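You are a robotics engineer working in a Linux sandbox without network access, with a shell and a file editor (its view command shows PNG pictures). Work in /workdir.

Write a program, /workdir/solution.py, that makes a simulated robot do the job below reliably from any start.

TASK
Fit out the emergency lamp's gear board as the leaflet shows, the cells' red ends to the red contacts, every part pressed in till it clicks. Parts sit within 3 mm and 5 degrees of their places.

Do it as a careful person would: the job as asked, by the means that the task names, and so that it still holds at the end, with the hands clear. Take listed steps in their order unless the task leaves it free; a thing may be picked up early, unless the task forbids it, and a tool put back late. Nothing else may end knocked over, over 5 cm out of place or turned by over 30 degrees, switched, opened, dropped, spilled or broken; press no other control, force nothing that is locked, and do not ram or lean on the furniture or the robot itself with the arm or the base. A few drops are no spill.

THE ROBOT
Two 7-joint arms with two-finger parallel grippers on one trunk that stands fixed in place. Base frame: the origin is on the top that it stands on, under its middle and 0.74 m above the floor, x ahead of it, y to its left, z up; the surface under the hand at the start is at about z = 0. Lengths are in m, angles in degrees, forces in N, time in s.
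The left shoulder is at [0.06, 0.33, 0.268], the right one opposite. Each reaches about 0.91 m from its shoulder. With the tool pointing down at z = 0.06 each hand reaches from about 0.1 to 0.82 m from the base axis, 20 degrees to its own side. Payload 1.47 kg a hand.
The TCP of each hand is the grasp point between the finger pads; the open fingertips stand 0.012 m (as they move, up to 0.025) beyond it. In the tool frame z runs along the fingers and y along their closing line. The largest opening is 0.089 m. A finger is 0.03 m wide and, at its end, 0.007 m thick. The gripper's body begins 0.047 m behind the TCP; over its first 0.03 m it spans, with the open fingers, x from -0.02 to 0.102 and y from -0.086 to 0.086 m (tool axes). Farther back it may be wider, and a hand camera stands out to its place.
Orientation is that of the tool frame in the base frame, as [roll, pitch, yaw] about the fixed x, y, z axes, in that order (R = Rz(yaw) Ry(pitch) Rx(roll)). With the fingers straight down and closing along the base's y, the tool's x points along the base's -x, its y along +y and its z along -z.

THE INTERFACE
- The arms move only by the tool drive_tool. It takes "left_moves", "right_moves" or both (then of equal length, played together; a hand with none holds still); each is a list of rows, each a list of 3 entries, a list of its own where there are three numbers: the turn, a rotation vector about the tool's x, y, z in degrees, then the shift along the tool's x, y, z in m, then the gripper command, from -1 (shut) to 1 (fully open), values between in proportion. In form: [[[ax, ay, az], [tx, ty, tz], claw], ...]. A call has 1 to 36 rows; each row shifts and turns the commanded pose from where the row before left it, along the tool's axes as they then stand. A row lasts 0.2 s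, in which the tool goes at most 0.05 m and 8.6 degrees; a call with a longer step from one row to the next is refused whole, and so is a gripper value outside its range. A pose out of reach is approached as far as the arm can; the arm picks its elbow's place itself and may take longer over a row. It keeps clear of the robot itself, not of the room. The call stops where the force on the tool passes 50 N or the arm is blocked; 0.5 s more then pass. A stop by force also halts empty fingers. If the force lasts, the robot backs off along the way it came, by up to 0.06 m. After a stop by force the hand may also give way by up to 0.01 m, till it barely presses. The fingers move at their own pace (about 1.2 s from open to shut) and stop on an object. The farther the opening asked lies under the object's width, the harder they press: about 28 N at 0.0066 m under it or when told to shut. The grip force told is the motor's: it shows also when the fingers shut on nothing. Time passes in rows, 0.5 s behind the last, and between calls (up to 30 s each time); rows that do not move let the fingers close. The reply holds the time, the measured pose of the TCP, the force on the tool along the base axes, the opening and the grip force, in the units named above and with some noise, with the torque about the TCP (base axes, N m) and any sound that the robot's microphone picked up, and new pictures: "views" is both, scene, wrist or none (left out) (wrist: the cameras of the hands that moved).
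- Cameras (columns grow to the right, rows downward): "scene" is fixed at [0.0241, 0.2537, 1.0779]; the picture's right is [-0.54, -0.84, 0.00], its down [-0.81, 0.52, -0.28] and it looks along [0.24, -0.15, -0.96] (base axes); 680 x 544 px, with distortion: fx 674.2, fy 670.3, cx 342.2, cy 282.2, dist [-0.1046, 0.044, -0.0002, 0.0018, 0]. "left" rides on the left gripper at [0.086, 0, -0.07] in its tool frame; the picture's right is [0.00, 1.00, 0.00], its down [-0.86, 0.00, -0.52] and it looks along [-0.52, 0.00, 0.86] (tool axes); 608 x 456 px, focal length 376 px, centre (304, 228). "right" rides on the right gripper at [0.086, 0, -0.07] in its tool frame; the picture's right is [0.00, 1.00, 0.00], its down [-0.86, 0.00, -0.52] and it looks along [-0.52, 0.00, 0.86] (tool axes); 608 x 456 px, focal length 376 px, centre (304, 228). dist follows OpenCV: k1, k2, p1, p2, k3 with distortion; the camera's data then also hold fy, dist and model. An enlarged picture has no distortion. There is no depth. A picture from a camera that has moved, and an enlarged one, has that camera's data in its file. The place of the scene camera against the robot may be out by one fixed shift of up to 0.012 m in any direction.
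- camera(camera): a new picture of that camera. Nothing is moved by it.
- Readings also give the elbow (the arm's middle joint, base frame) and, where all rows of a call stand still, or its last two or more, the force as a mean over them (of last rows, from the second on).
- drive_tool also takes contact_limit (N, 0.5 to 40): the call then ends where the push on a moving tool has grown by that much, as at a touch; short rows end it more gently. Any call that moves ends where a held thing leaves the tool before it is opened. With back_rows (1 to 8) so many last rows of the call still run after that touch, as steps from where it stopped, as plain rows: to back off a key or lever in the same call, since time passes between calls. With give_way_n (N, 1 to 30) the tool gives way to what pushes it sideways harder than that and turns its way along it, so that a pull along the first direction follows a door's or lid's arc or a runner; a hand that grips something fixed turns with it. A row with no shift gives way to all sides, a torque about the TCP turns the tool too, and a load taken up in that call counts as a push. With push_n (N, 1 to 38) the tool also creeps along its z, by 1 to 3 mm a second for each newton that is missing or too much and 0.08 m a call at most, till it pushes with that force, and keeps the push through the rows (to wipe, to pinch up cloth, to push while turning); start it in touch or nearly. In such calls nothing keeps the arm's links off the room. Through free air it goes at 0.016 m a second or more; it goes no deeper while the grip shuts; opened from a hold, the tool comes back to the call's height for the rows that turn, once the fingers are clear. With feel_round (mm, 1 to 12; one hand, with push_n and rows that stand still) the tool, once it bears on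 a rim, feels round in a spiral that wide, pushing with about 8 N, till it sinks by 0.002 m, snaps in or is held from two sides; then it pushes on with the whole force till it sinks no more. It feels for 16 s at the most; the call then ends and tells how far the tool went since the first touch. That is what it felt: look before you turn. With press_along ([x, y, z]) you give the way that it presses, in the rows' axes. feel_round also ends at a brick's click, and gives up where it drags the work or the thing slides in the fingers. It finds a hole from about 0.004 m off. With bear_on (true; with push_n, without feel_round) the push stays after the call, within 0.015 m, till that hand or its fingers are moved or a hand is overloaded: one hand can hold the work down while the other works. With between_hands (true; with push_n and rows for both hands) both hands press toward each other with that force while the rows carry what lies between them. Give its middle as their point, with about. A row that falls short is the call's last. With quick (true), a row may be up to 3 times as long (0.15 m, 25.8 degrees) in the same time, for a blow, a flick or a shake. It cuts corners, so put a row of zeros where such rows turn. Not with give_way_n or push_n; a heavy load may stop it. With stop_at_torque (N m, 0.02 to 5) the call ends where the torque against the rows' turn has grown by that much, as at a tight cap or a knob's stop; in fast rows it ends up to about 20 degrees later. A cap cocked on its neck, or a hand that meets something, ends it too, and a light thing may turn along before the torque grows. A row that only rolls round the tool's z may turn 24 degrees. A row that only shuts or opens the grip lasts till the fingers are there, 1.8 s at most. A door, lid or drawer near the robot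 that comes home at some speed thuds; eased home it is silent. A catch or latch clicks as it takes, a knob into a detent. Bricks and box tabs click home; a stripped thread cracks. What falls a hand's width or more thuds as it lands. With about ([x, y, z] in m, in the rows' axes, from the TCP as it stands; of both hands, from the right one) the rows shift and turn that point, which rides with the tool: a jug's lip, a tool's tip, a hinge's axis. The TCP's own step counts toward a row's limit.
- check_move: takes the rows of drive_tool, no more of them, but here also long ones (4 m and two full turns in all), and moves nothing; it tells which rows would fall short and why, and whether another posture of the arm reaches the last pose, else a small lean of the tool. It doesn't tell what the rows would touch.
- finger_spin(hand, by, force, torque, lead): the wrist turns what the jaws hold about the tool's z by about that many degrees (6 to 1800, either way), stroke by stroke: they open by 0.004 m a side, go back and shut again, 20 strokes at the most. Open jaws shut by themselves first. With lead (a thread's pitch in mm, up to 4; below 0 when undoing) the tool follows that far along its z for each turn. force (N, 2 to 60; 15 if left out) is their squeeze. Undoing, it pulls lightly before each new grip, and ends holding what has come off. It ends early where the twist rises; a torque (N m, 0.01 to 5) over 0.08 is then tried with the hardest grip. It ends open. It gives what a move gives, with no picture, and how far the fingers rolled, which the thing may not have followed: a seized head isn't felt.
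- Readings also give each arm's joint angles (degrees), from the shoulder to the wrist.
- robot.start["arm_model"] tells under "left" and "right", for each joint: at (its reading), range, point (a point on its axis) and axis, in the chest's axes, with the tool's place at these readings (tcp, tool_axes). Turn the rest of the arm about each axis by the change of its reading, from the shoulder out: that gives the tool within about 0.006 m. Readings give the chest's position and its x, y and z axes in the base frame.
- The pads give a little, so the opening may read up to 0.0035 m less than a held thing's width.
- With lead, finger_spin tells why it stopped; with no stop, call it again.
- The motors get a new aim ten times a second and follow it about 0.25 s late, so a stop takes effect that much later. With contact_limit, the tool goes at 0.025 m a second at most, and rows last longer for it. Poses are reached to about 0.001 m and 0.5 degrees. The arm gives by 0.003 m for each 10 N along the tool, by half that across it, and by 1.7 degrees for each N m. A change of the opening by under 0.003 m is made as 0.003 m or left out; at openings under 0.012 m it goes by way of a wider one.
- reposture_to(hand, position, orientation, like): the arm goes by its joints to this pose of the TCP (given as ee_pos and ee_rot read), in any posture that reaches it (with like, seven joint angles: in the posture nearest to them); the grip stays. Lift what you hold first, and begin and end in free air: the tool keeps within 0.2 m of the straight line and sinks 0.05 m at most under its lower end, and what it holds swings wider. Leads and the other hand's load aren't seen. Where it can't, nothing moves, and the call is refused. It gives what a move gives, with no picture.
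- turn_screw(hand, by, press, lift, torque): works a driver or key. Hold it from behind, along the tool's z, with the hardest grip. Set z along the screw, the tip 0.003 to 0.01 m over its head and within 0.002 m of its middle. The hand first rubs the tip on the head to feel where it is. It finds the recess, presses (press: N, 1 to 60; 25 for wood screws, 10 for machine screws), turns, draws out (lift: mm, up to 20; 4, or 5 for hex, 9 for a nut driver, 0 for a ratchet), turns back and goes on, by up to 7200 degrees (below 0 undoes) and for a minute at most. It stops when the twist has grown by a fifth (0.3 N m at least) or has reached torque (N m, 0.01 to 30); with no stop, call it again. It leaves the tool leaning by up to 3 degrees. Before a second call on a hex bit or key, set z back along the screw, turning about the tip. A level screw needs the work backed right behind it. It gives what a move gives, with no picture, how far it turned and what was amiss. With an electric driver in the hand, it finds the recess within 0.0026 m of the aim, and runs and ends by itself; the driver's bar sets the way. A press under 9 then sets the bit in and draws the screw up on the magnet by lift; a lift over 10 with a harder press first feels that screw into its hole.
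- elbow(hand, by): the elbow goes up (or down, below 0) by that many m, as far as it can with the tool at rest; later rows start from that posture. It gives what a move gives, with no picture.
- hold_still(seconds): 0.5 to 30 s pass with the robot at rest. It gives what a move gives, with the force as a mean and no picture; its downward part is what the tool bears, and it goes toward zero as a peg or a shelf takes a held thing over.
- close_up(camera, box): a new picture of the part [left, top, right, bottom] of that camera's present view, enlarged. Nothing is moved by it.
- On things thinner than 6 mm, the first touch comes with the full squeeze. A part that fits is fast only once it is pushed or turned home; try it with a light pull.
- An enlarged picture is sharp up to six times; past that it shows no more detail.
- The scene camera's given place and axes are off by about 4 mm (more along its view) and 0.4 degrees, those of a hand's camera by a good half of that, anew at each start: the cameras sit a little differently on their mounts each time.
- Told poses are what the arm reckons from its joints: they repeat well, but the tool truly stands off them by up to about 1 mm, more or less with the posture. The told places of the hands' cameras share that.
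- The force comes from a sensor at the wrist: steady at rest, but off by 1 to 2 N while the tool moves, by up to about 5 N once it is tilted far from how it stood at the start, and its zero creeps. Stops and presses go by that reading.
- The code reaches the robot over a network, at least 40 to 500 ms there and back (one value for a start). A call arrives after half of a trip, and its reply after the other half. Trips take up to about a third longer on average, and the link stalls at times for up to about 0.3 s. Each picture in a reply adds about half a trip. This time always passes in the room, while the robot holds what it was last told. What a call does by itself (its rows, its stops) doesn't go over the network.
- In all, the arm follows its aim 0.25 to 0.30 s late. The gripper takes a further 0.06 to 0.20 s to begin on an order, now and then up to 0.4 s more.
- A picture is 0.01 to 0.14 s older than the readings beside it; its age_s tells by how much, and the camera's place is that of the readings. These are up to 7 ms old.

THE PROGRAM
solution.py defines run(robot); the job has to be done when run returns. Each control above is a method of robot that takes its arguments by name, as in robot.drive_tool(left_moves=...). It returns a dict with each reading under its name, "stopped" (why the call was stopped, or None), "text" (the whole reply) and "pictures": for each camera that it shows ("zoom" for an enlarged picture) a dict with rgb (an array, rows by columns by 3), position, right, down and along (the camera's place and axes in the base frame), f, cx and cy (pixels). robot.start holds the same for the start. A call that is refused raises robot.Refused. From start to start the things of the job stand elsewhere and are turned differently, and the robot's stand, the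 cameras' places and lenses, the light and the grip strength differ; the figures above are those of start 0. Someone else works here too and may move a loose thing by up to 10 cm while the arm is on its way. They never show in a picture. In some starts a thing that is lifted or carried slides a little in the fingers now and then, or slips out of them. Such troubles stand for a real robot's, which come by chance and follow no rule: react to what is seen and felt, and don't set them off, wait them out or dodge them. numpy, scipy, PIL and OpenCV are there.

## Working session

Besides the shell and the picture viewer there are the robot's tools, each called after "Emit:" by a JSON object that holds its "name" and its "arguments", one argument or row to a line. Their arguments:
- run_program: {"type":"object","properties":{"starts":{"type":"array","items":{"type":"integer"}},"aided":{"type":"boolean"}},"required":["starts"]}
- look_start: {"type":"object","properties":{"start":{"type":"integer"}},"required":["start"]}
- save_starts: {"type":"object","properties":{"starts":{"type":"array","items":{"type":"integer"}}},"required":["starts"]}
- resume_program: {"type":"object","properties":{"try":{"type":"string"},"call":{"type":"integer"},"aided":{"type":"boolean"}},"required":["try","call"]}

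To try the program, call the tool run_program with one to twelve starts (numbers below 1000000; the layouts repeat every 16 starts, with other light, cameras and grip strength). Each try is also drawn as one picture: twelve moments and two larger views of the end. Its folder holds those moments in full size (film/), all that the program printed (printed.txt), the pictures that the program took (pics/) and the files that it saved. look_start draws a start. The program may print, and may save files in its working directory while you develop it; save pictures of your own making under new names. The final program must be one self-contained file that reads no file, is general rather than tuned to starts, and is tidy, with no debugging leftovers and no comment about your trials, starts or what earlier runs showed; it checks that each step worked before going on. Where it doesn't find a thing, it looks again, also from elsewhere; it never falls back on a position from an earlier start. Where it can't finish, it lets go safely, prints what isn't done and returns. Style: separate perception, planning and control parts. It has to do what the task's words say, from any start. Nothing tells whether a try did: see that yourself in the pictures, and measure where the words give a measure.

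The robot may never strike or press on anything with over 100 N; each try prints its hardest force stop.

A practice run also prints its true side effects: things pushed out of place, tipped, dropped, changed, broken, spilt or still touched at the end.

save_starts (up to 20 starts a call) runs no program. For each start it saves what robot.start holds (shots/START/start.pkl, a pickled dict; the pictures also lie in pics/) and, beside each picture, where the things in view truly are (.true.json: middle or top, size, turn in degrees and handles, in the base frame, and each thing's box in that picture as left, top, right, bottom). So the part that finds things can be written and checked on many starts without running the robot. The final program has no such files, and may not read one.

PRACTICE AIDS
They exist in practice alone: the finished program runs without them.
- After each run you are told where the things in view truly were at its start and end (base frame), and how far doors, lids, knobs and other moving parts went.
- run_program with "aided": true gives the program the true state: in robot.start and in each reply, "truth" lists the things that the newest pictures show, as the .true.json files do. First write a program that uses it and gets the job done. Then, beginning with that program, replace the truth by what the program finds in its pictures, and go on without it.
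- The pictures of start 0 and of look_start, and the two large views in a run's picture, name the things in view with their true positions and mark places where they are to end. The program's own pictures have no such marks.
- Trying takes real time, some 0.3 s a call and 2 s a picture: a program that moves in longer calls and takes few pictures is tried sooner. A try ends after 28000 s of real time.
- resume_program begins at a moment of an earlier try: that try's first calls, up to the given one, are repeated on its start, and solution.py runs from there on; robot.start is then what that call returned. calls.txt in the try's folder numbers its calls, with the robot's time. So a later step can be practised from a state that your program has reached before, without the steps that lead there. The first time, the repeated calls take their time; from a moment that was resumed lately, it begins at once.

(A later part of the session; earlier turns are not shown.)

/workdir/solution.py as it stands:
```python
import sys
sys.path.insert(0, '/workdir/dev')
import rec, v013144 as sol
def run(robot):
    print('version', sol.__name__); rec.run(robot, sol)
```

View /workdir/pics/a.png

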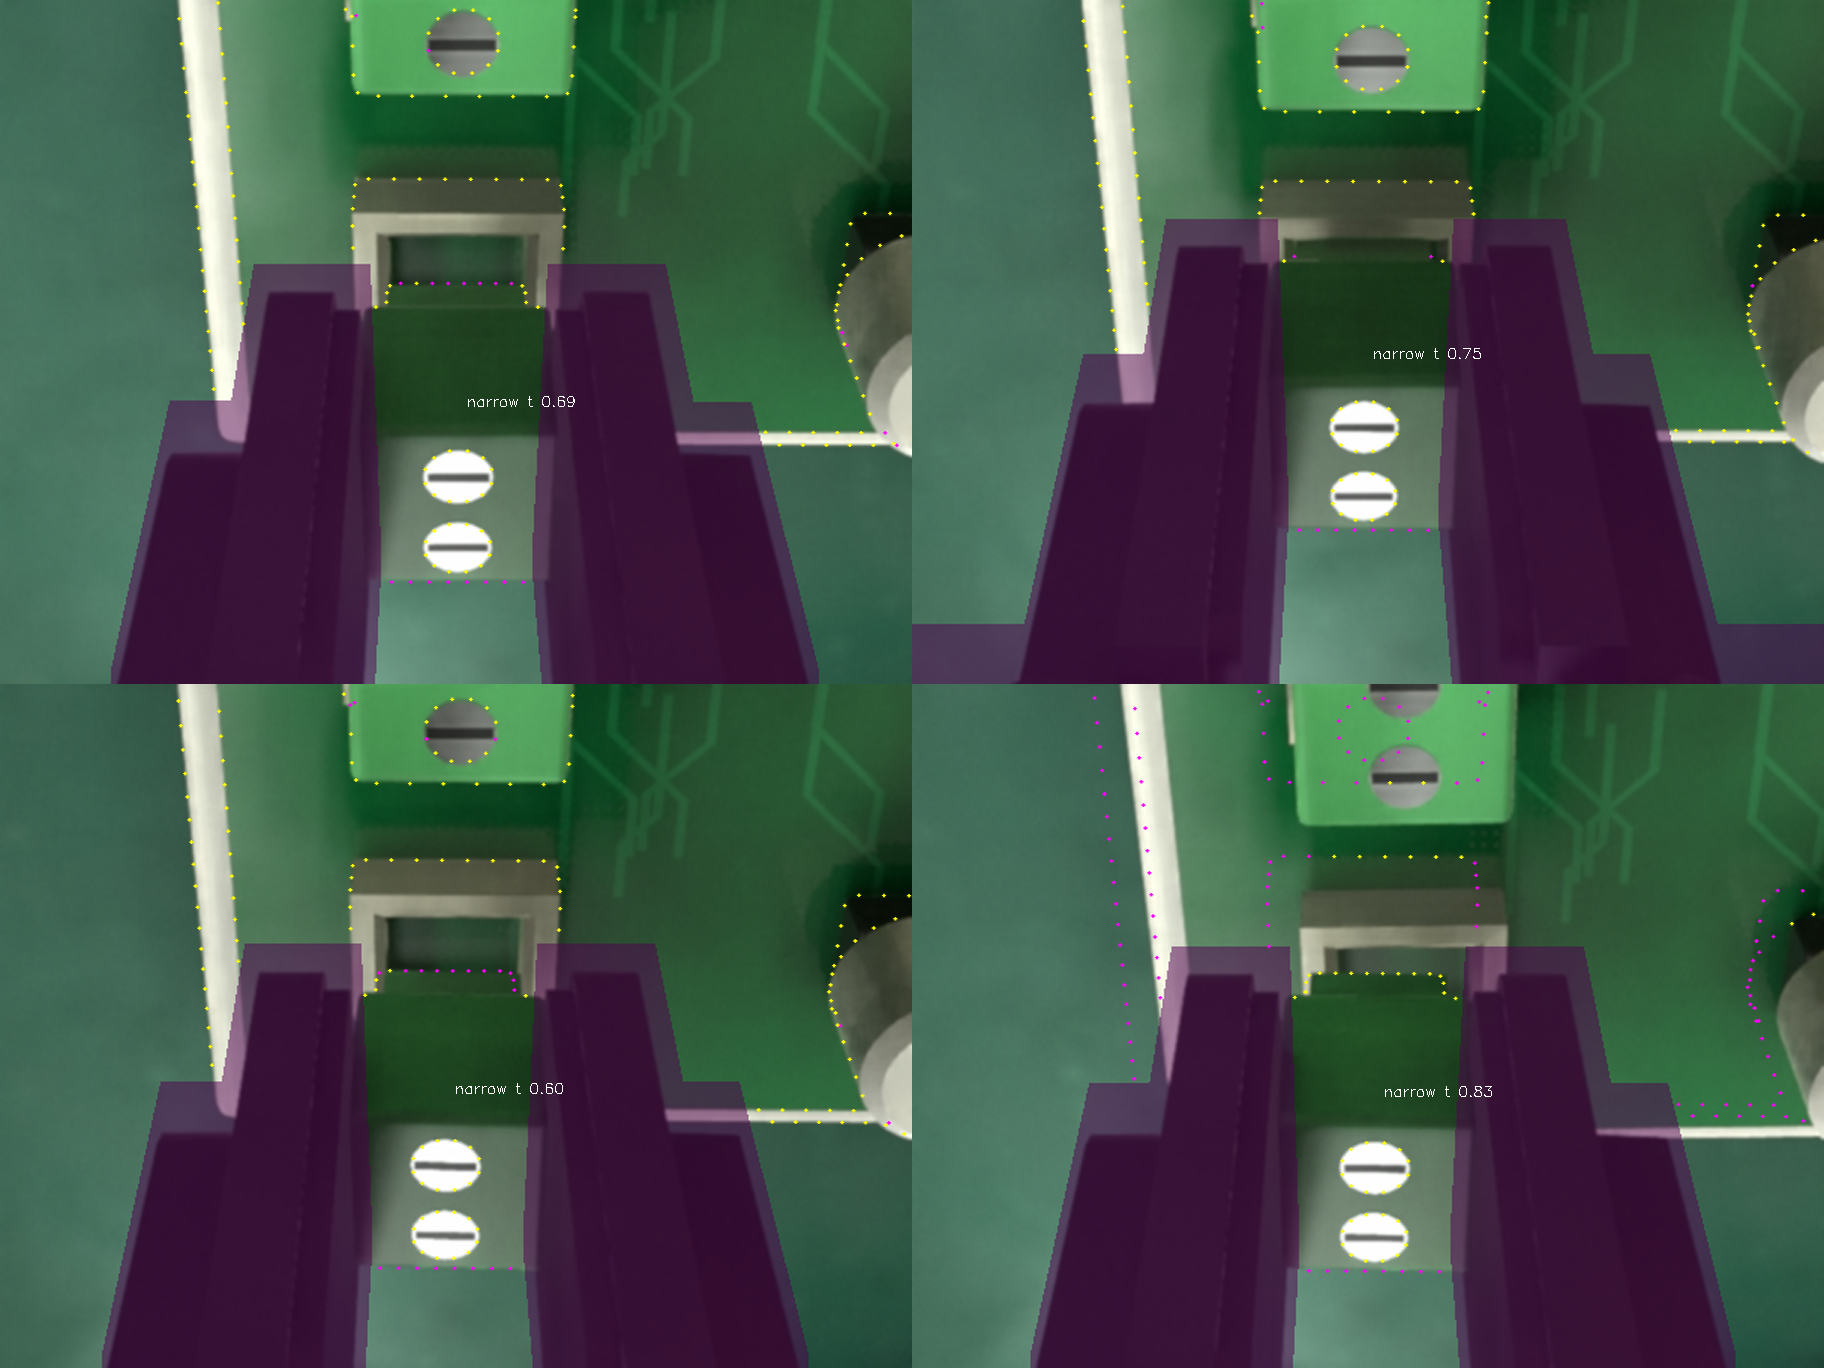

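```bash
cd /workdir && ls && wc -l src/* && cat build.sh && cat src/10_geometry* src/20_product*
```

```text
build.sh
data
dev
mont.py
pics
runs
shots
solution.py
src
start0
  179 src/10_geometry.py
  185 src/20_product.py
  404 src/30_perception.py
  179 src/35_bench.py
  140 src/40_robot.py
  380 src/45_planner.py
  177 src/50_control.py
  279 src/60_job.py
 1923 total
#!/bin/bash
# ./build.sh: dev/sol.py only; dev: recording wrapper as solution.py; final: stripped single file
cd /workdir; cat src/*.py > dev/sol.py
cat >> dev/sol.py <<'EOT'

NOTE = None
def note(*a): print("  ", len(NOTE.log) - 1 if NOTE else "", *a)
def diff(a, b): return (pose_step(inverse(a) @ b) / leeway(1, 1, 1, 1)).round(1)
EOT
if [ "$1" == "final" ]; then cat src/*.py | grep -v '^ *note(' > solution.py; fi
if [ "$1" == "dev" ]; then
V=dev/v$(date +%H%M%S).py; cp dev/sol.py $V
cat > solution.py <<EOT
import sys
sys.path.insert(0, '/workdir/dev')
import rec, $(basename $V .py) as sol
def run(robot):
    print('version', sol.__name__); rec.run(robot, sol)
EOT
fi
"""Fits out the emergency lamp's gear board with two arms and their hand cameras.

The file has these parts: geometry helpers, the product as the leaflet shows it,
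perception, planning, control, and the job that ties them together.
Lengths are in metres and angles in radians; a pose is a 4 x 4 matrix.
"""
import itertools
from dataclasses import dataclass, field, replace
from functools import lru_cache

import cv2
import numpy as np
from scipy import ndimage
from scipy.optimize import least_squares
from scipy.sparse.csgraph import dijkstra
from scipy.spatial import ConvexHull
from scipy.spatial.distance import cdist
from scipy.spatial.transform import Rotation

# =============================================================================
# Geometry
# =============================================================================

MM = 0.001
DEG = np.pi / 180


def shift(x=0.0, y=0.0, z=0.0):
    """A translation; the arguments may be arrays."""
    offset = np.stack(np.broadcast_arrays(x, y, z), -1)
    pose = np.tile(np.eye(4), offset.shape[:-1] + (1, 1))
    pose[..., :3, 3] = offset
    return pose


def turn(axis, angle):
    """A rotation about the axis "x", "y" or "z"; the angle may be an array."""
    i, j = {"x": (1, 2), "y": (2, 0), "z": (0, 1)}[axis]
    pose = np.tile(np.eye(4), np.shape(angle) + (1, 1))
    pose[..., i, i] = pose[..., j, j] = np.cos(angle)
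    pose[..., j, i] = np.sin(angle)
    pose[..., i, j] = -np.sin(angle)
    return pose


def make_pose(rotation, position):
    pose = shift(*position)
    pose[:3, :3] = rotation.as_matrix()
    return pose


def step_pose(step):
    """The pose for six numbers: a shift and a rotation vector."""
    return make_pose(Rotation.from_rotvec(step[3:]), step[:3])


def pose_step(pose):
    return np.r_[pose[:3, 3], Rotation.from_matrix(pose[:3, :3]).as_rotvec()]


def inverse(pose):
    return np.linalg.inv(pose)


def apply(pose, points):
    """Points moved by one pose, or by each of many."""
    points = np.asarray(points, float)
    if points.ndim == 1:
        return pose[..., :3, :3] @ points + pose[..., :3, 3]
    return points @ np.swapaxes(pose[..., :3, :3], -1, -2) + pose[..., None, :3, 3]


def place_of(pose):
    return pose[..., :3, 3]


def heading_of(pose):
    return np.arctan2(pose[1, 0], pose[0, 0])


def tilt_of(pose):
    return np.arccos(np.clip(pose[2, 2], -1, 1))


def gap_between(first, second):
    """Distance and angle between two poses."""
    step = pose_step(inverse(first) @ second)
    return norm(step[:3]), norm(step[3:])


def raised(pose, height):
    return shift(z=height) @ pose


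def norm(vectors):
    return np.linalg.norm(vectors, axis=-1)


def unit(vectors):
    vectors = np.asarray(vectors, float)
    return vectors / (norm(vectors)[..., None] + 1e-12)


def wrap(angle):
    return (angle + np.pi) % (2 * np.pi) - np.pi


def circle(count):
    """So many angles, spread evenly round a full turn."""
    return np.arange(count) * 2 * np.pi / count


class Solid:
    """A convex piece in one colour; a print is a piece with next to no thickness."""

    def __init__(self, corners, colour=None):
        self.corners, self.colour = np.asarray(corners, float), colour
        self.hull = ConvexHull(self.corners)
        self.planes = np.unique(self.hull.equations.round(6), axis=0)
        self.thickness, self.breadth, _ = np.sort(np.ptp(self.corners, axis=0))
        self.is_print = self.thickness < 0.2 * MM

    def moved(self, pose):
        return Solid(apply(pose, self.corners), self.colour)

    def distance(self, points):
        """Signed distance of points from the piece, taken a little short near its corners."""
        return (points @ self.planes[:, :3].T + self.planes[:, 3]).max(-1)

    def entry(self, eye, points, inset=0.0):
        """Where rays from the eye enter the piece, as a share of the way to each point; infinite if they miss."""
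        slope = (points - eye) @ self.planes[:, :3].T + 1e-12
        crossing = -(self.planes[:, :3] @ eye + self.planes[:, 3] + inset) / slope
        enters, leaves = np.where(slope < 0, crossing, 0).max(-1), np.where(slope > 0, crossing, np.inf).min(-1)
        return np.where(enters < leaves, enters, np.inf)

    def edges(self, spacing):
        """Along all edges, rows of point, direction and the two faces' normals, each as long as its face is wide."""
        rows = []
        for face, neighbours in enumerate(self.hull.neighbors):
            for k, other in enumerate(neighbours):
                normals = self.hull.equations[[face, other], :3]
                if face < other and normals[0] @ normals[1] < 0.9999:
                    start, end = self.corners[np.delete(self.hull.simplices[face], k)]
                    on_face = np.abs(normals @ (self.corners - start).T) < 1e-7
                    widths = (on_face * norm(np.cross(self.corners - start, unit(end - start)))).max(1)
                    count = int(round(norm(end - start) / spacing + 0.3))
                    rows += [[start + (end - start) * (i + 0.5) / count, unit(end - start), *normals * widths[:, None]]
                             for i in range(count)]
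        return np.reshape(rows, (-1, 4, 3))

    def spots(self, spacing):
        """Rows of point and normal, spread evenly over the faces."""
        faces = self.corners[self.hull.simplices]
        area = np.cumsum(norm(np.cross(faces[:, 1] - faces[:, 0], faces[:, 2] - faces[:, 0])) / 2)
        chosen = np.searchsorted(area, np.arange(0.5, area[-1] / spacing ** 2) * spacing ** 2)
        shares = np.random.default_rng(0).dirichlet([1, 1, 1], len(chosen))
        return np.stack([np.einsum("nk,nki->ni", shares, faces[chosen]), self.hull.equations[chosen, :3]], 1)


def block(x, y, length, width, bottom, top, colour=None, bevel=0.0):
    """A box, with its measures in millimetres."""
    half = np.array([length, width, top - bottom]) / 2 - bevel * (1 - np.eye(3))
    corners = (np.array(list(itertools.product((-1, 1), repeat=3)))[:, None] * half).reshape(-1, 3)
    return Solid(np.unique(corners + [x, y, (top + bottom) / 2], axis=0) * MM, colour)


def turned(x, y, profile, colour=None, facets=24):
    """An upright round piece with a profile of (height, diameter) pairs, in millimetres."""
    corners = [[x + d / 2 * np.cos(a), y + d / 2 * np.sin(a), z] for z, d in profile for a in circle(facets)]
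    return Solid(np.array(corners) * MM, colour)


def capsule_balls(start, end, radius):
    """Rows of centre and radius that cover a capsule."""
    count = 1 + int(np.ceil(norm(np.subtract(end, start)) / radius))
    return np.c_[np.linspace(start, end, count), np.full(count, radius)]


# =============================================================================
# The product: the parts, the board, and the leaflet's steps
# =============================================================================

COLOURS = {
    "purple": (135, 80, 180), "red": (205, 45, 40), "orange": (230, 120, 40), "yellow": (225, 180, 35),
    "blue": (40, 85, 175), "mint": (95, 190, 110), "green": (35, 100, 50),
    "white": (200, 198, 185), "grey": (160, 160, 152), "black": (40, 40, 42),
}
# How far a drop in brightness, besides a change of tint, tells that a piece of this colour ends.
DARKENING = {"white": 0.06, "grey": 0.4, "black": -0.15}
TRAY_COLOUR = "blue"

# Measures of the product, in millimetres.
PRINT, BOARD_TOP, POST_TOP = 0.05, 11.0, 33.8
CELLS_X, CELL_ROWS, POSTS_Y, BUTTON_X = -75, (31, -31, 0), (-55, 55), 97

UPRIGHT, ON_SIDE, ON_END, UPSIDE_DOWN = np.eye(4), turn("x", np.pi / 2), turn("y", np.pi / 2), turn("x", np.pi)


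class Shape:
    """A rigid thing made of convex pieces, with samples of its edges and its coloured faces."""

    def __init__(self, solids, spacing=1.5 * MM):
        self.solids = solids
        self.bodies = [solid for solid in solids if not solid.is_print]
        self.corners = np.vstack([solid.corners for solid in self.bodies])
        self.size = np.ptp(self.corners, axis=0)
        self.radius = norm(self.corners).max()

        edges = [solid.edges(spacing) for solid in solids]
        self.edges = np.vstack(edges)
        self.edge_outward = unit(unit(self.edges[:, 2:]).sum(1))
        self.edge_owner = np.repeat(np.arange(len(solids)), [len(rows) for rows in edges])
        self.edge_colours = np.array([solid.colour for solid in solids])[self.edge_owner]
        self.edge_breadths = np.array([solid.breadth for solid in solids])[self.edge_owner]
        self.edge_shades = unit([COLOURS[colour] for colour in self.edge_colours])
        self.edge_darkenings = np.array([DARKENING.get(colour, 0.0) for colour in self.edge_colours])

        spots = [self._open_spots(solid, 2 * spacing) for solid in solids]
        self.spots, self.spot_area = np.vstack(spots), (2 * spacing) ** 2
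        self.spot_colours = np.repeat([solid.colour for solid in solids], [len(rows) for rows in spots])

    def _open_spots(self, solid, spacing):
        """Spots of a piece that no other piece covers; fine print has none."""
        spots = solid.spots(spacing)
        if solid.is_print and solid.breadth < 6 * MM:
            return spots[:0]
        for other in self.solids:
            if other is not solid:
                spots = spots[other.distance(spots[:, 0] + 1.1 * MM * solid.is_print * spots[:, 1]) > 0.7 * MM]
        return spots

    def distance(self, points):
        return np.min([solid.distance(points) for solid in self.bodies], 0)


@dataclass(eq=False)
class Kind:
    """A sort of part. Its frame lies in its middle, with z up as it sits on the board."""
    name: str
    shape: Shape
    seeds: tuple                     # the colours by which it is first noticed
    rests: tuple = (UPRIGHT, ON_SIDE, ON_END, UPSIDE_DOWN)
    alike: np.ndarray = field(default_factory=lambda: turn("z", circle(2)))  # turns that leave it looking the same
    round_about: int = None          # the axis of a round part
    grip_height: float = 10 * MM     # of the fingertips over its bottom
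    lead_in: float = 6 * MM          # how high over its seat it may first meet the board
    guided_from: float = 2.8 * MM    # from this height down it can only go home
    let_go_at: float = 0.0           # how high over its seat the fingers have to leave it
    is_board: bool = False


def plug_in(name, size, colour, prints, seeds, foot_colour=None):
    """A body on a narrower plug foot; the prints are given with the top at height zero."""
    length, width, height = size
    body = block(0, 0, length, width, 6 - height / 2, height / 2, colour, bevel=0.55)
    foot = block(0, 0, length - 4, width - 4, -height / 2, 6.5 - height / 2, foot_colour or colour, bevel=0.5)
    return Kind(name, Shape([body, foot] + [solid.moved(shift(z=height / 2 * MM)) for solid in prints]), seeds)


def disc(x, z, diameter, colour):
    return turned(x, 0, [(z - PRINT, diameter), (z + PRINT, diameter)], colour, facets=12)


def fuse(name, length, colour):
    ends = [block(side * (length / 2 - 5), 0, 3.1, 4.1, 0, PRINT, "grey") for side in (-1, 1)]
    return plug_in(name, (length, 14, 23), colour, ends + [block(0, 0, length - 13, 1.2, 0, PRINT, "grey")], (colour,))


def terminal_block(name, poles):
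    places = (np.arange(poles) - (poles - 1) / 2) * 7.5
    screws = [disc(x, 0, 5.35, "grey") for x in places]
    holes = [block(x, side * 8, 4, 2 * PRINT, -11.4, -6.4, "black") for x in places for side in (-1, 1)]
    return plug_in(f"{name} terminal block", (8 * poles, 16, 22), "mint", screws + holes, ("mint",))


CELL = Kind("cell",
            Shape([turned(0, 0, [(-32.5, 16.6), (-31.8, 18), (21, 18)], "purple").moved(ON_END),
                   turned(0, 0, [(21, 18), (31, 18), (31.7, 16.6)], "red").moved(ON_END)]),
            ("purple", "red"), rests=(UPRIGHT,), alike=UPRIGHT[None], round_about=0,
            grip_height=5.5 * MM, lead_in=14 * MM, guided_from=8.5 * MM, let_go_at=5.5 * MM)
CLAMP_BAR = Kind("clamp bar",
                 Shape([block(0, 0, 128, 16, -4.5, 4.5, "orange")]
                       + [disc(x, z, 7.1, "black") for x in POSTS_Y for z in (-4.5, 4.5)], spacing=2 * MM),
                 ("orange",), rests=(UPRIGHT, ON_SIDE), grip_height=2.5 * MM, lead_in=9.5 * MM, guided_from=5 * MM)
CHARGER = plug_in("charger module", (52, 24, 30), "black",
                  [block(x, 0, 1.8, 18.1, 0, PRINT, "grey") for x in range(-20, 21, 4)], ("grey",))
RELAY = plug_in("relay", (20, 17, 30), "blue", [block(0, 0, 11.2, 8.2, 0, PRINT, "grey")],
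                ("grey", "blue"), foot_colour="black")
MAINS_FUSE, BATTERY_FUSE = fuse("mains fuse", 32, "red"), fuse("battery fuse", 22, "yellow")
BUTTON_CAP = Kind("button cap",
                  Shape([turned(0, 0, [(-7, 16), (5.3, 16), (6.8, 13)], "white"), disc(0, -7, 7, "black")]),
                  ("white",), rests=(UPRIGHT, ON_SIDE, UPSIDE_DOWN), alike=turn("z", circle(12)), round_about=2,
                  grip_height=3 * MM, lead_in=8 * MM, guided_from=4.5 * MM)
NARROW_BLOCK, MEDIUM_BLOCK, WIDE_BLOCK = terminal_block("narrow", 2), terminal_block("medium", 3), terminal_block("wide", 4)
KINDS = (CELL, CLAMP_BAR, CHARGER, RELAY, MAINS_FUSE, BATTERY_FUSE, BUTTON_CAP, MEDIUM_BLOCK, WIDE_BLOCK, NARROW_BLOCK)


@dataclass(eq=False)
class Seat:
    """A part's place in the board's frame, whose x runs from the cells toward the test button."""
    kind: Kind
    x: float
    y: float
    bottom: float = BOARD_TOP
    heading: float = 0.0
    socket: str = None

    @property
    def pose(self):
        height = self.bottom * MM + self.kind.shape.size[2] / 2
        return shift(self.x * MM, self.y * MM, height) @ turn("z", self.heading)


# The leaflet's steps in their order. A cell's red end is its +x end, and so it meets the red contact.
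SEATS = [Seat(CELL, CELLS_X, y, bottom=15) for y in CELL_ROWS] + [
    Seat(CLAMP_BAR, CELLS_X, 0, bottom=POST_TOP, heading=np.pi / 2),
    Seat(CHARGER, 12, 43, socket="white"),
    Seat(RELAY, 66, 43, socket="white"),
    Seat(RELAY, 102, 43, socket="white"),
    Seat(MAINS_FUSE, 0, 0, socket="red"),
    Seat(BATTERY_FUSE, 50, 0, socket="yellow"),
    Seat(BUTTON_CAP, BUTTON_X, 0, bottom=17),
    Seat(MEDIUM_BLOCK, 2, -43, socket="white"),
    Seat(WIDE_BLOCK, 51, -43, socket="white"),
    Seat(NARROW_BLOCK, 97, -43, socket="white"),
]


def board_solids():
    """The bare board: plate, circuit board, sockets, cell contacts and clips, posts, and the button."""
    solids = [block(0, 0, 244, 136, 1.2, 9.4, "white", bevel=1), block(0, 0, 236, 128, 9.4, BOARD_TOP, "green")]
    for seat in SEATS:
        if seat.socket:
            length, width = seat.kind.shape.size[:2] / MM + 3
            solids.append(block(seat.x, seat.y, length, width, BOARD_TOP, 17.1, seat.socket))
    for y in CELL_ROWS:
        solids += [block(CELLS_X + side * 35.4, y, 3.7, 12, BOARD_TOP, 29, colour)
                   for side, colour in ((1, "red"), (-1, "black"))]
        for x in (CELLS_X - 20, CELLS_X + 20):
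            solids.append(block(x, y, 5.9, 24.6, BOARD_TOP, 15.2, "black"))
            solids += [block(x, y + side * 10.9, 5.9, 2.8, 15.2, 24.2, "black") for side in (-1, 1)]
    for y in POSTS_Y:
        solids.append(turned(CELLS_X, y, [(BOARD_TOP, 11.2), (POST_TOP, 11.2)], "white", facets=16))
        solids.append(turned(CELLS_X, y, [(POST_TOP, 6.3), (41.7, 6.3), (42.9, 3.9)], "white", facets=12))
    solids.append(block(BUTTON_X, 0, 11.8, 11.8, BOARD_TOP, 16.8, "black"))
    solids.append(turned(BUTTON_X, 0, [(16.8, 6.2), (24, 6.2), (25, 4.2)], "white", facets=12))
    return solids


@lru_cache(maxsize=2)
def board_after(steps):
    """The board with the parts of so many steps on it."""
    parts = [solid.moved(seat.pose) for seat in SEATS[:steps] for solid in seat.kind.shape.solids]
    return Kind("gear board", Shape(board_solids() + parts, spacing=2.5 * MM), ("yellow",), rests=(UPRIGHT,),
                is_board=True)


# The leaflet leans back on its prop; its frame lies at the middle of its front edge.
LEAFLET_HALF_WIDTH = 0.21
LEAFLET = Solid([[x, side * LEAFLET_HALF_WIDTH, z]
                 for x, z in ((0, 0), (0.193, 0), (0.193, 0.265), (0.13, 0.265)) for side in (-1, 1)])
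```

```bash
cd /workdir && cat src/60_job*
```

```text
# =============================================================================
# The job
# =============================================================================

TRIES_PER_STEP = 12
VIEWS_PER_SEARCH = 24
HOVER = 6 * MM  # over the height at which a part may first meet the board
FIRM_PUSH, GENTLE_PUSH = 40, 12  # newtons


class Job:
    """Works through the leaflet's steps, trying a step afresh whenever something goes wrong in it."""

    def __init__(self, robot):
        self.arms = [Arm(robot, side) for side in SIDES]
        self.bench = Bench()
        self.planner = Planner(self.bench, self.arms, robot.start["pictures"]["scene"]["position"])
        self.active = self.arms[0]  # the arm that moved last
        self.in_seat = False        # the present step's part lies in its seat
        self.may_detour = True      # it has not been set down for a better grasp yet
        self.clicks_before = 0
        self.silent_presses = 0

    @property
    def clicked(self):
        return sum(arm.clicks for arm in self.arms) > self.clicks_before

    def run(self):
        for arm in self.arms:
            self.bench.take_in(arm.first_view(), self.planner.robot_balls(arm))
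        for number, seat in enumerate(SEATS, 1):
            if not self.do_step(seat):
                print("Not done:", ", ".join(left.kind.name for left in SEATS[number - 1:]))
                break
            print(f"{number}. The {seat.kind.name} is home.")
        self.park(self.active)

    def do_step(self, seat):
        self.in_seat, self.may_detour, self.silent_presses = False, True, 0
        self.clicks_before = sum(arm.clicks for arm in self.arms)
        for _ in range(TRIES_PER_STEP):
            try:
                self.free_hands()
                self.find_board()
                if not self.in_seat:
                    self.bring(seat)
                if self.in_seat:
                    self.press_home(seat)
                    self.bench.note_step_done()
                    return True
            except Setback as setback:
                print(f"Setback with the {seat.kind.name}: {setback}.")
                note("at")
                if isinstance(setback, Dropped):
                    self.bench.give_up(setback.thing)
        return False

    # ----- getting about and looking -----

    def park(self, arm):
        if arm.at_work:
            arm.rise()
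            arm.travel(self.planner.route(arm, self.planner.parked[arm]))
            arm.at_work = False

    def go(self, arm, joints):
        self.park(self.planner.other(arm))
        self.active, arm.at_work = arm, True
        arm.rise()
        if joint_travel(arm.joints, joints) > 0.5 * DEG:
            arm.travel(self.planner.route(arm, joints))

    def look(self, arm, busy_with=()):
        view = arm.look()
        self.bench.take_in(view, self.planner.robot_balls(arm), busy_with)
        return view

    def search(self, found, interest=1.0):
        """Looks where the bench has been seen least, till something is found. Tells whether it was."""
        for _ in range(VIEWS_PER_SEARCH):
            choice = not found() and self.planner.search_view(self.bench.worth_searching() * interest)
            if not choice:
                break
            arm, joints = choice
            self.go(arm, joints)
            arm.set_opening(FULL_OPENING)
            self.look(arm)
            note("search", arm.side, [(t.kind.name[:4], round(float(t.trust), 1)) for t in self.bench.loose if t.kind is SEATS[self.bench.steps_done].kind])
        return bool(found())

    def find_board(self):
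        if not self.bench.leaflet_seen and self.bench.steps_done == 0:
            self.search(lambda: self.bench.leaflet_seen, nearness([0.45, 0, 0], [0.1, 0.35, 1]))
        if not self.search(lambda: self.bench.board, nearness([0.28, 0, 0], 0.25)):
            raise Setback("the board is nowhere to be seen")

    def calibrate(self, arm):
        """Finds how the arm's camera truly sits, by looking at the board from three sides."""
        views = []
        for joints in self.planner.views_round(arm, self.bench.board.place, 0.26):
            self.go(arm, joints)
            arm.set_opening(FULL_OPENING)
            before = self.bench.board
            views.append(self.look(arm))
            if not self.bench.board or norm(self.bench.board.place - before.place) > 12 * MM:
                raise Setback("the board has moved")
        if len(views) == 3:
            arm.mount = calibrated_mount(views, self.bench.board)
            note("mount", diff(CAMERA_MOUNT, arm.mount))
        arm.calibrated = True

    # ----- fetching a part -----

    def bring(self, seat):
        """Takes a part to its seat, or to where it can be grasped better."""
        transfer = self.line_up(seat)
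        if self.bench.lies_in(seat, transfer.grasp.thing):
            self.bench.loose.remove(transfer.grasp.thing)
            self.in_seat = True
            return
        self.pick_up(transfer)
        self.go(transfer.arm, transfer.over_goal)
        if transfer.to_seat:
            self.put_in(transfer.arm, seat)
        else:
            self.set_down(transfer.arm, transfer.goal)
            self.may_detour = False

    def line_up(self, seat):
        """Goes over a part and plans anew by what shows there, till a hand is over its grasp."""
        earlier = list(self.bench.loose)
        for _ in range(6):
            if not self.search(lambda: self.bench.parts(seat.kind) and self.bench.board):
                self.bench.astray.add(seat.kind)
                raise Setback("it is nowhere to be seen")
            transfer = TransferSearch(self.planner, seat).best(self.may_detour)
            arm, thing = transfer.arm, transfer.grasp.thing
            if thing not in earlier and arm.is_near(transfer.grasp.pose) and arm.is_in(transfer.over_part):
                return transfer
            note("plan", arm.side, (thing.place / MM).round(), (transfer.over_part / DEG).round(), round(transfer.cost, 1))
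            if not arm.calibrated:
                self.calibrate(arm)
            self.go(arm, transfer.over_part)
            arm.set_opening(transfer.opening)
            earlier = list(self.bench.loose)
            self.look(arm)
            if thing in self.bench.loose:
                note("not there")
                self.bench.give_up(thing)
        raise Setback("it can't be made out")

    def pick_up(self, transfer):
        arm, grasp, thing = transfer.arm, transfer.grasp, transfer.grasp.thing
        note("pick", arm.side, (thing.place / MM).round(1), round(heading_of(thing.pose) / DEG), round(tilt_of(thing.pose) / DEG), round(thing.trust, 2), "lean", round(grasp.lean / DEG), "cost", round(transfer.cost, 1), transfer.to_seat)
        arm.move(at_carry_height(grasp.pose, transfer.opening))
        arm.set_opening(transfer.opening)
        self.planner.failed_grasps.append(grasp.pose)
        if not arm.move(grasp.pose, stride=5 * MM, contact=5) and arm.pose[2, 3] > grasp.pose[2, 3] + 2.5 * MM:
            raise Setback("the fingers met something on their way down")
        view = arm.look_closely(apply(thing.pose, thing.kind.shape.corners))
        seen = fit([view], thing, leeway(1, 0.7, 1.5, 2), 2 * MM, self.bench.things_besides(thing))
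        note("low look", round(seen.trust, 2), diff(thing.pose, seen.pose))
        if seen.trust < 0.45 or norm(seen.place - thing.place) > 4 * MM:
            raise Setback("it is not between the fingers")
        arm.set_opening(SHUT)
        if not -4 * MM < arm.width - grasp.width < 1.5 * MM:
            width = arm.width
            arm.set_opening(transfer.opening)
            raise Setback(f"the fingers closed to {width / MM:.1f} mm, not to {grasp.width / MM:.1f} mm")
        self.planner.failed_grasps.pop()
        self.bench.loose.remove(thing)
        arm.load = replace(seen, pose=between_pads(inverse(arm.pose) @ seen.pose, inverse(grasp.hold)))
        arm.rise()

    def set_down(self, arm, goal):
        arm.move(goal @ inverse(arm.load.pose), stride=3 * MM, contact=3)
        self.bench.give_up(arm.let_go())
        arm.set_opening(min(arm.width + 10 * MM, FULL_OPENING))
        arm.rise()

    def free_hands(self):
        """Sets a part that is still in the fingers down on bare table."""
        arm = self.active
        if arm.load:
            goal, joints = self.planner.resting_place(arm)
            self.go(arm, joints)
            self.set_down(arm, goal)

    # ----- putting it in -----

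    def tool_at_seat(self, arm, seat):
        return upright_over(self.bench.board.pose @ seat.pose, arm.held) @ inverse(arm.load.pose)

    def put_in(self, arm, seat):
        """Lowers the held part till its seat guides it, and lets go of it there."""
        kind = seat.kind
        for _ in range(3):
            arm.load = load_in(self.look(arm, [arm.held]), arm.load)
            if not self.bench.board:
                raise Setback("the board has moved")
            target = raised(self.tool_at_seat(arm, seat), kind.let_go_at)
            joints = self.planner.posture_over(arm, target)
            if arm.is_near(target) and arm.is_in(joints):
                break
            self.go(arm, joints)
        arm.move(at_carry_height(target, arm.width, arm.load))
        for attempt in range(4):
            height = self.lower_into(arm, seat)
            if height > kind.guided_from and attempt > 1:
                arm.feel_in()
                height = arm.pose[2, 3] - self.tool_at_seat(arm, seat)[2, 3]
                note("felt", round(height / MM, 1))
            if height <= kind.guided_from or self.clicked:
                arm.let_go()
                self.in_seat = True
                return
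        raise Setback("it doesn't go into its seat")

    def lower_into(self, arm, seat):
        """Sights the held part and its seat from just above, and goes down. Gives the height at which it stops."""
        kind = seat.kind
        arm.move(raised(self.tool_at_seat(arm, seat), kind.lead_in + HOVER), stride=5 * MM, contact=4)
        surroundings = apply(self.bench.board.pose @ seat.pose, kind.shape.corners + np.sign(kind.shape.corners) * [12 * MM, 12 * MM, 0])
        view = arm.look_closely(np.r_[apply(arm.held.pose, kind.shape.corners), surroundings])
        arm.load = load_in(view, arm.load)
        board = fit([view], self.bench.board, leeway(1, 0.3, 0.15, 0.3), 2 * MM, [arm.held])
        note("board", round(board.trust, 2), diff(self.bench.board.pose, board.pose), "lag", diff(arm.aim, arm.pose))
        if board.trust < 0.5:
            raise Setback("the board has moved")
        self.bench.board = board
        target = self.tool_at_seat(arm, seat)
        arm.move(raised(target, kind.lead_in + HOVER / 2), contact=6)
        note("lag", diff(arm.aim, arm.pose))
        arm.move(raised(target, kind.let_go_at), stride=2 * MM, contact=4)
        height = arm.pose[2, 3] - target[2, 3]
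        note("touch", round(height / MM, 1), diff(target, arm.pose), arm.force)
        if kind.guided_from < height < kind.lead_in + 1.5 * MM:
            arm.wiggle()
            note("wiggled", diff(target, arm.pose), arm.force)
        return arm.pose[2, 3] - target[2, 3]

    def press_home(self, seat):
        """Presses the part with the shut fingertips till it clicks, and checks where it sits."""
        def seated():
            return Thing(seat.kind, self.bench.board.pose @ seat.pose)

        top = apply(seated().pose, [0, 0, seat.kind.shape.size[2] / 2])
        arm, tool, joints = self.planner.press_posture(self.active, top)
        self.go(arm, joints)
        arm.set_opening(SHUT)
        before = seated()
        self.look(arm, [before])
        if not self.bench.board or gap_between(seated().pose, before.pose)[0] > 12 * MM:
            raise Setback("the board has moved")
        tool = shift(*(seated().place - before.place)) @ tool
        arm.move(raised(tool, 14 * MM))
        arm.move(raised(tool, -3 * MM), stride=4 * MM, contact=3)
        height = arm.pose[2, 3] - tool[2, 3]
        note("top", round(height / MM, 1))
        if -2 * MM < height < seat.kind.guided_from + 2 * MM:
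            arm.press(GENTLE_PUSH if self.clicked else FIRM_PUSH, height + 4 * MM)
        arm.rise(10 * MM)
        view = self.look(arm, [seated()])
        if not self.bench.board:
            raise Setback("the board has moved")
        seen = fit([view], seated(), leeway(1, 0.5, 1, 2), 2 * MM, [self.bench.board])
        note("check", round(seen.trust, 2), diff(seated().pose, seen.pose), self.clicked)
        self.silent_presses += not self.clicked
        in_place = seen.trust > 0.5 and norm(seen.place - seated().place) < 2 * MM
        if not self.clicked and not in_place:
            self.in_seat = False
            self.bench.give_up(seen)
            raise Setback("it is not in its seat")
        if not self.clicked and self.silent_presses < 3:
            raise Setback("it has not clicked")


def run(robot):
    Job(robot).run()
```

```bash
cd /workdir && cat src/50_control*
```

```text
# =============================================================================
# Control: moving an arm, feeling, and taking pictures
# =============================================================================

MOST_ROWS = 32


class Dropped(Setback):
    """A part has left the fingers."""

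    def __init__(self, thing):
        super().__init__("it slipped out of the fingers")
        self.thing = thing


class Arm:
    """One arm with its gripper and camera. Its aim is the commanded pose, its pose the measured one."""

    def __init__(self, robot, side):
        self.robot, self.side, self.chain = robot, side, Chain(side, robot.start)
        self.mount, self.calibrated = CAMERA_MOUNT, False
        self.opening = FULL_OPENING
        self.load = None      # the part that it holds, in the tool frame
        self.at_work = True   # away from its parking place
        self.clicks = 0
        self._read(robot.start)
        self.aim = self.pose

    @property
    def held(self):
        return replace(self.load, pose=self.pose @ self.load.pose)

    def is_near(self, tool):
        """Whether the hand is so nearly over or under this pose that it can go straight there."""
        return norm((place_of(tool) - place_of(self.pose))[:2]) < 30 * MM and gap_between(tool, self.pose)[1] < 20 * DEG

    def is_in(self, joints):
        return np.abs(joints - self.joints).max() < 25 * DEG

    def _read(self, reply):
        def reading(name):
            return np.array(reply[f"{self.side}_{name}"])

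        self.pose = make_pose(Rotation.from_euler("xyz", reading("ee_rot"), degrees=True), reading("ee_pos"))
        self.joints, self.force = reading("joint angles") * DEG, reading("contact_force")
        self.width = float(reading("gripper_width"))
        self.clicks += "snap" in str(reply.get("heard"))

    def _command(self, control, **arguments):
        try:
            reply = control(**arguments)
        except self.robot.Refused as refusal:
            raise Setback(f"the {self.side} arm refused a move: {refusal}") from refusal
        self._read(reply)
        note("stopped", reply["stopped"][:150], self.width) if reply["stopped"] and "row's line" not in reply["stopped"] else None
        note("heard", reply["heard"]) if reply.get("heard") and reply["heard"] != "snap" else None
        if reply["stopped"]:
            self.aim = self.pose
        if self.load and self.width < 4 * MM:
            lost, self.load = self.held, None
            raise Dropped(lost)
        return reply

    def _drive(self, poses, **options):
        claw = float(np.clip(2 * self.opening / FULL_OPENING - 1, -1, 1))
        steps = [pose_step(inverse(first) @ second) for first, second in zip([self.aim, *poses], poses)]
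        self.aim = poses[-1]
        rows = [[(step[3:] / DEG).tolist(), step[:3].tolist(), claw] for step in steps]
        return self._command(self.robot.drive_tool, **{f"{self.side}_moves": rows}, **options)

    def _halted(self):
        """Raises the setback for a move that ended early; by then the fingers may be shutting on nothing."""
        self._drive([self.aim] * 3)
        raise Setback(f"the {self.side} arm was stopped on its way")

    def travel(self, route):
        """Goes through the postures in hops so short that the arm keeps to the planned way."""
        for start, end in zip([self.joints, *route], route):
            hops = int(np.ceil(max(np.abs((end - start) / DEG / ([45] * 6 + [120])).max(), 1)))
            for joints in np.linspace(start, end, hops + 1)[1:]:
                target = self.chain.tool(joints)
                angles = Rotation.from_matrix(target[:3, :3]).as_euler("xyz", degrees=True)
                if self._command(self.robot.reposture_to, hand=self.side, position=place_of(target).tolist(),
                                 orientation=angles.tolist(), like=(joints / DEG).tolist())["stopped"]:
                    self._halted()
                self.aim = target

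    def move(self, target, stride=20 * MM, contact=None):
        """Goes straight to a pose; tells whether it got there without meeting a push of so many newtons."""
        start = self.aim
        line = pose_step(inverse(start) @ target)
        count = int(np.ceil(max(norm(line[:3]) / stride, norm(line[3:]) / (5 * DEG), 1)))
        poses = [start @ step_pose(line * (k + 1) / count) for k in range(count)]
        for first in range(0, count, MOST_ROWS):
            stopped = self._drive(poses[first:first + MOST_ROWS], **({"contact_limit": contact} if contact else {}))["stopped"]
            if stopped and "row's line" in stopped:
                share = place_of(inverse(start) @ self.pose) @ line[:3] / max(line[:3] @ line[:3], 1e-12)
                self.aim = start @ step_pose(line * np.clip(share, 0, 1))
                return False
            if stopped:
                self._halted()
        return True

    def rise(self, above=0.0):
        """Goes straight up to carry height, or so much above it."""
        target = raised(at_carry_height(self.aim, self.width, self.load), above)
        if target[2, 3] > self.aim[2, 3] + 1 * MM:
            self.move(target)

    def set_opening(self, opening):
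        if opening != self.opening:
            self.opening = opening
            self._drive([self.aim])

    def let_go(self):
        thing, self.load = self.held, None
        self.set_opening(self.width + RELEASE_GAP)
        return thing

    def press(self, most_force, most_travel):
        """From a touch, pushes down step by step till a click, the force or the travel ends it.

        The arm yields toward its shoulder as it pushes, so the aim leans that way to keep the push straight.
        """
        self._drive([self.aim] * 2)
        clicks, top, rest_force = self.clicks, self.pose[2, 3], self.force
        inward = unit((self.chain.shoulder - place_of(self.aim)) * [1, 1, 0])
        push = np.zeros(3)
        while self.clicks == clicks and push[2] < most_force and top - self.pose[2, 3] < most_travel:
            step = 1.2 * MM * inward * (push[2] > 2) + push * [1, 1, 0] / 5000 - [0, 0, 3 * MM]
            if self._drive([shift(*step) @ self.aim] * 3)["stopped"] or self.pose[2, 3] - self.aim[2, 3] > 35 * MM:
                break
            push = self.force - rest_force
        note("press", round(1000 * (top - self.pose[2, 3]), 1), push.round(1), self.clicks - clicks)
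        self.relax()

    def wiggle(self):
        """From a touch, circles a little under a light push, so that the held part slips off an edge."""
        shares = np.arange(1, 21) / 20
        angles, radii = 5 * np.pi * shares, (0.5 + 1.1 * shares) * MM
        self._drive(list(shift(radii * np.cos(angles), radii * np.sin(angles), -(1.5 + 2.5 * shares) * MM) @ self.aim))
        self.relax()

    def relax(self):
        """Takes the push off by aiming where the tool is."""
        self.move(shift(*(place_of(self.pose) - place_of(self.aim))) @ self.aim)

    def feel_in(self):
        """Feels round with the held part till it sinks into its seat."""
        self._drive([self.aim] * 3, push_n=12, feel_round=3)
        self.aim = self.pose

    def _view(self, picture):
        view = View(picture, place_of(self.pose), self.mount)
        margin = int((1 if self.calibrated else 3) * MM * view.focal / 0.11)
        view.free &= ~view.outline(finger_solids(self.width), view.tool, margin)
        return view

    def first_view(self):
        return self._view(self.robot.start["pictures"][self.side])

    def look(self):
        picture = self._drive([self.aim], views="wrist")["pictures"][self.side]
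        return self._view(picture)

    def look_closely(self, points):
        """An enlarged view of the part of the picture that has these points in it."""
        whole = self.robot.start["pictures"][self.side]
        size = np.array(whole["rgb"].shape[1::-1])
        local = apply(inverse(self.pose @ self.mount), points)
        pixels = [whole["cx"], whole["cy"]] + whole["f"] * local[:, :2] / np.maximum(local[:, 2:], 0.02)
        half = size / 2 * np.clip(((np.ptp(pixels, axis=0) + 50) / size).max(), 0.25, 1)
        middle = np.clip((pixels.min(0) + pixels.max(0)) / 2, half, size - half)
        box = np.r_[middle - half, middle + half].astype(int).tolist()
        return self._view(self.robot.close_up(camera=self.side, box=box)["pictures"]["zoom"])
```

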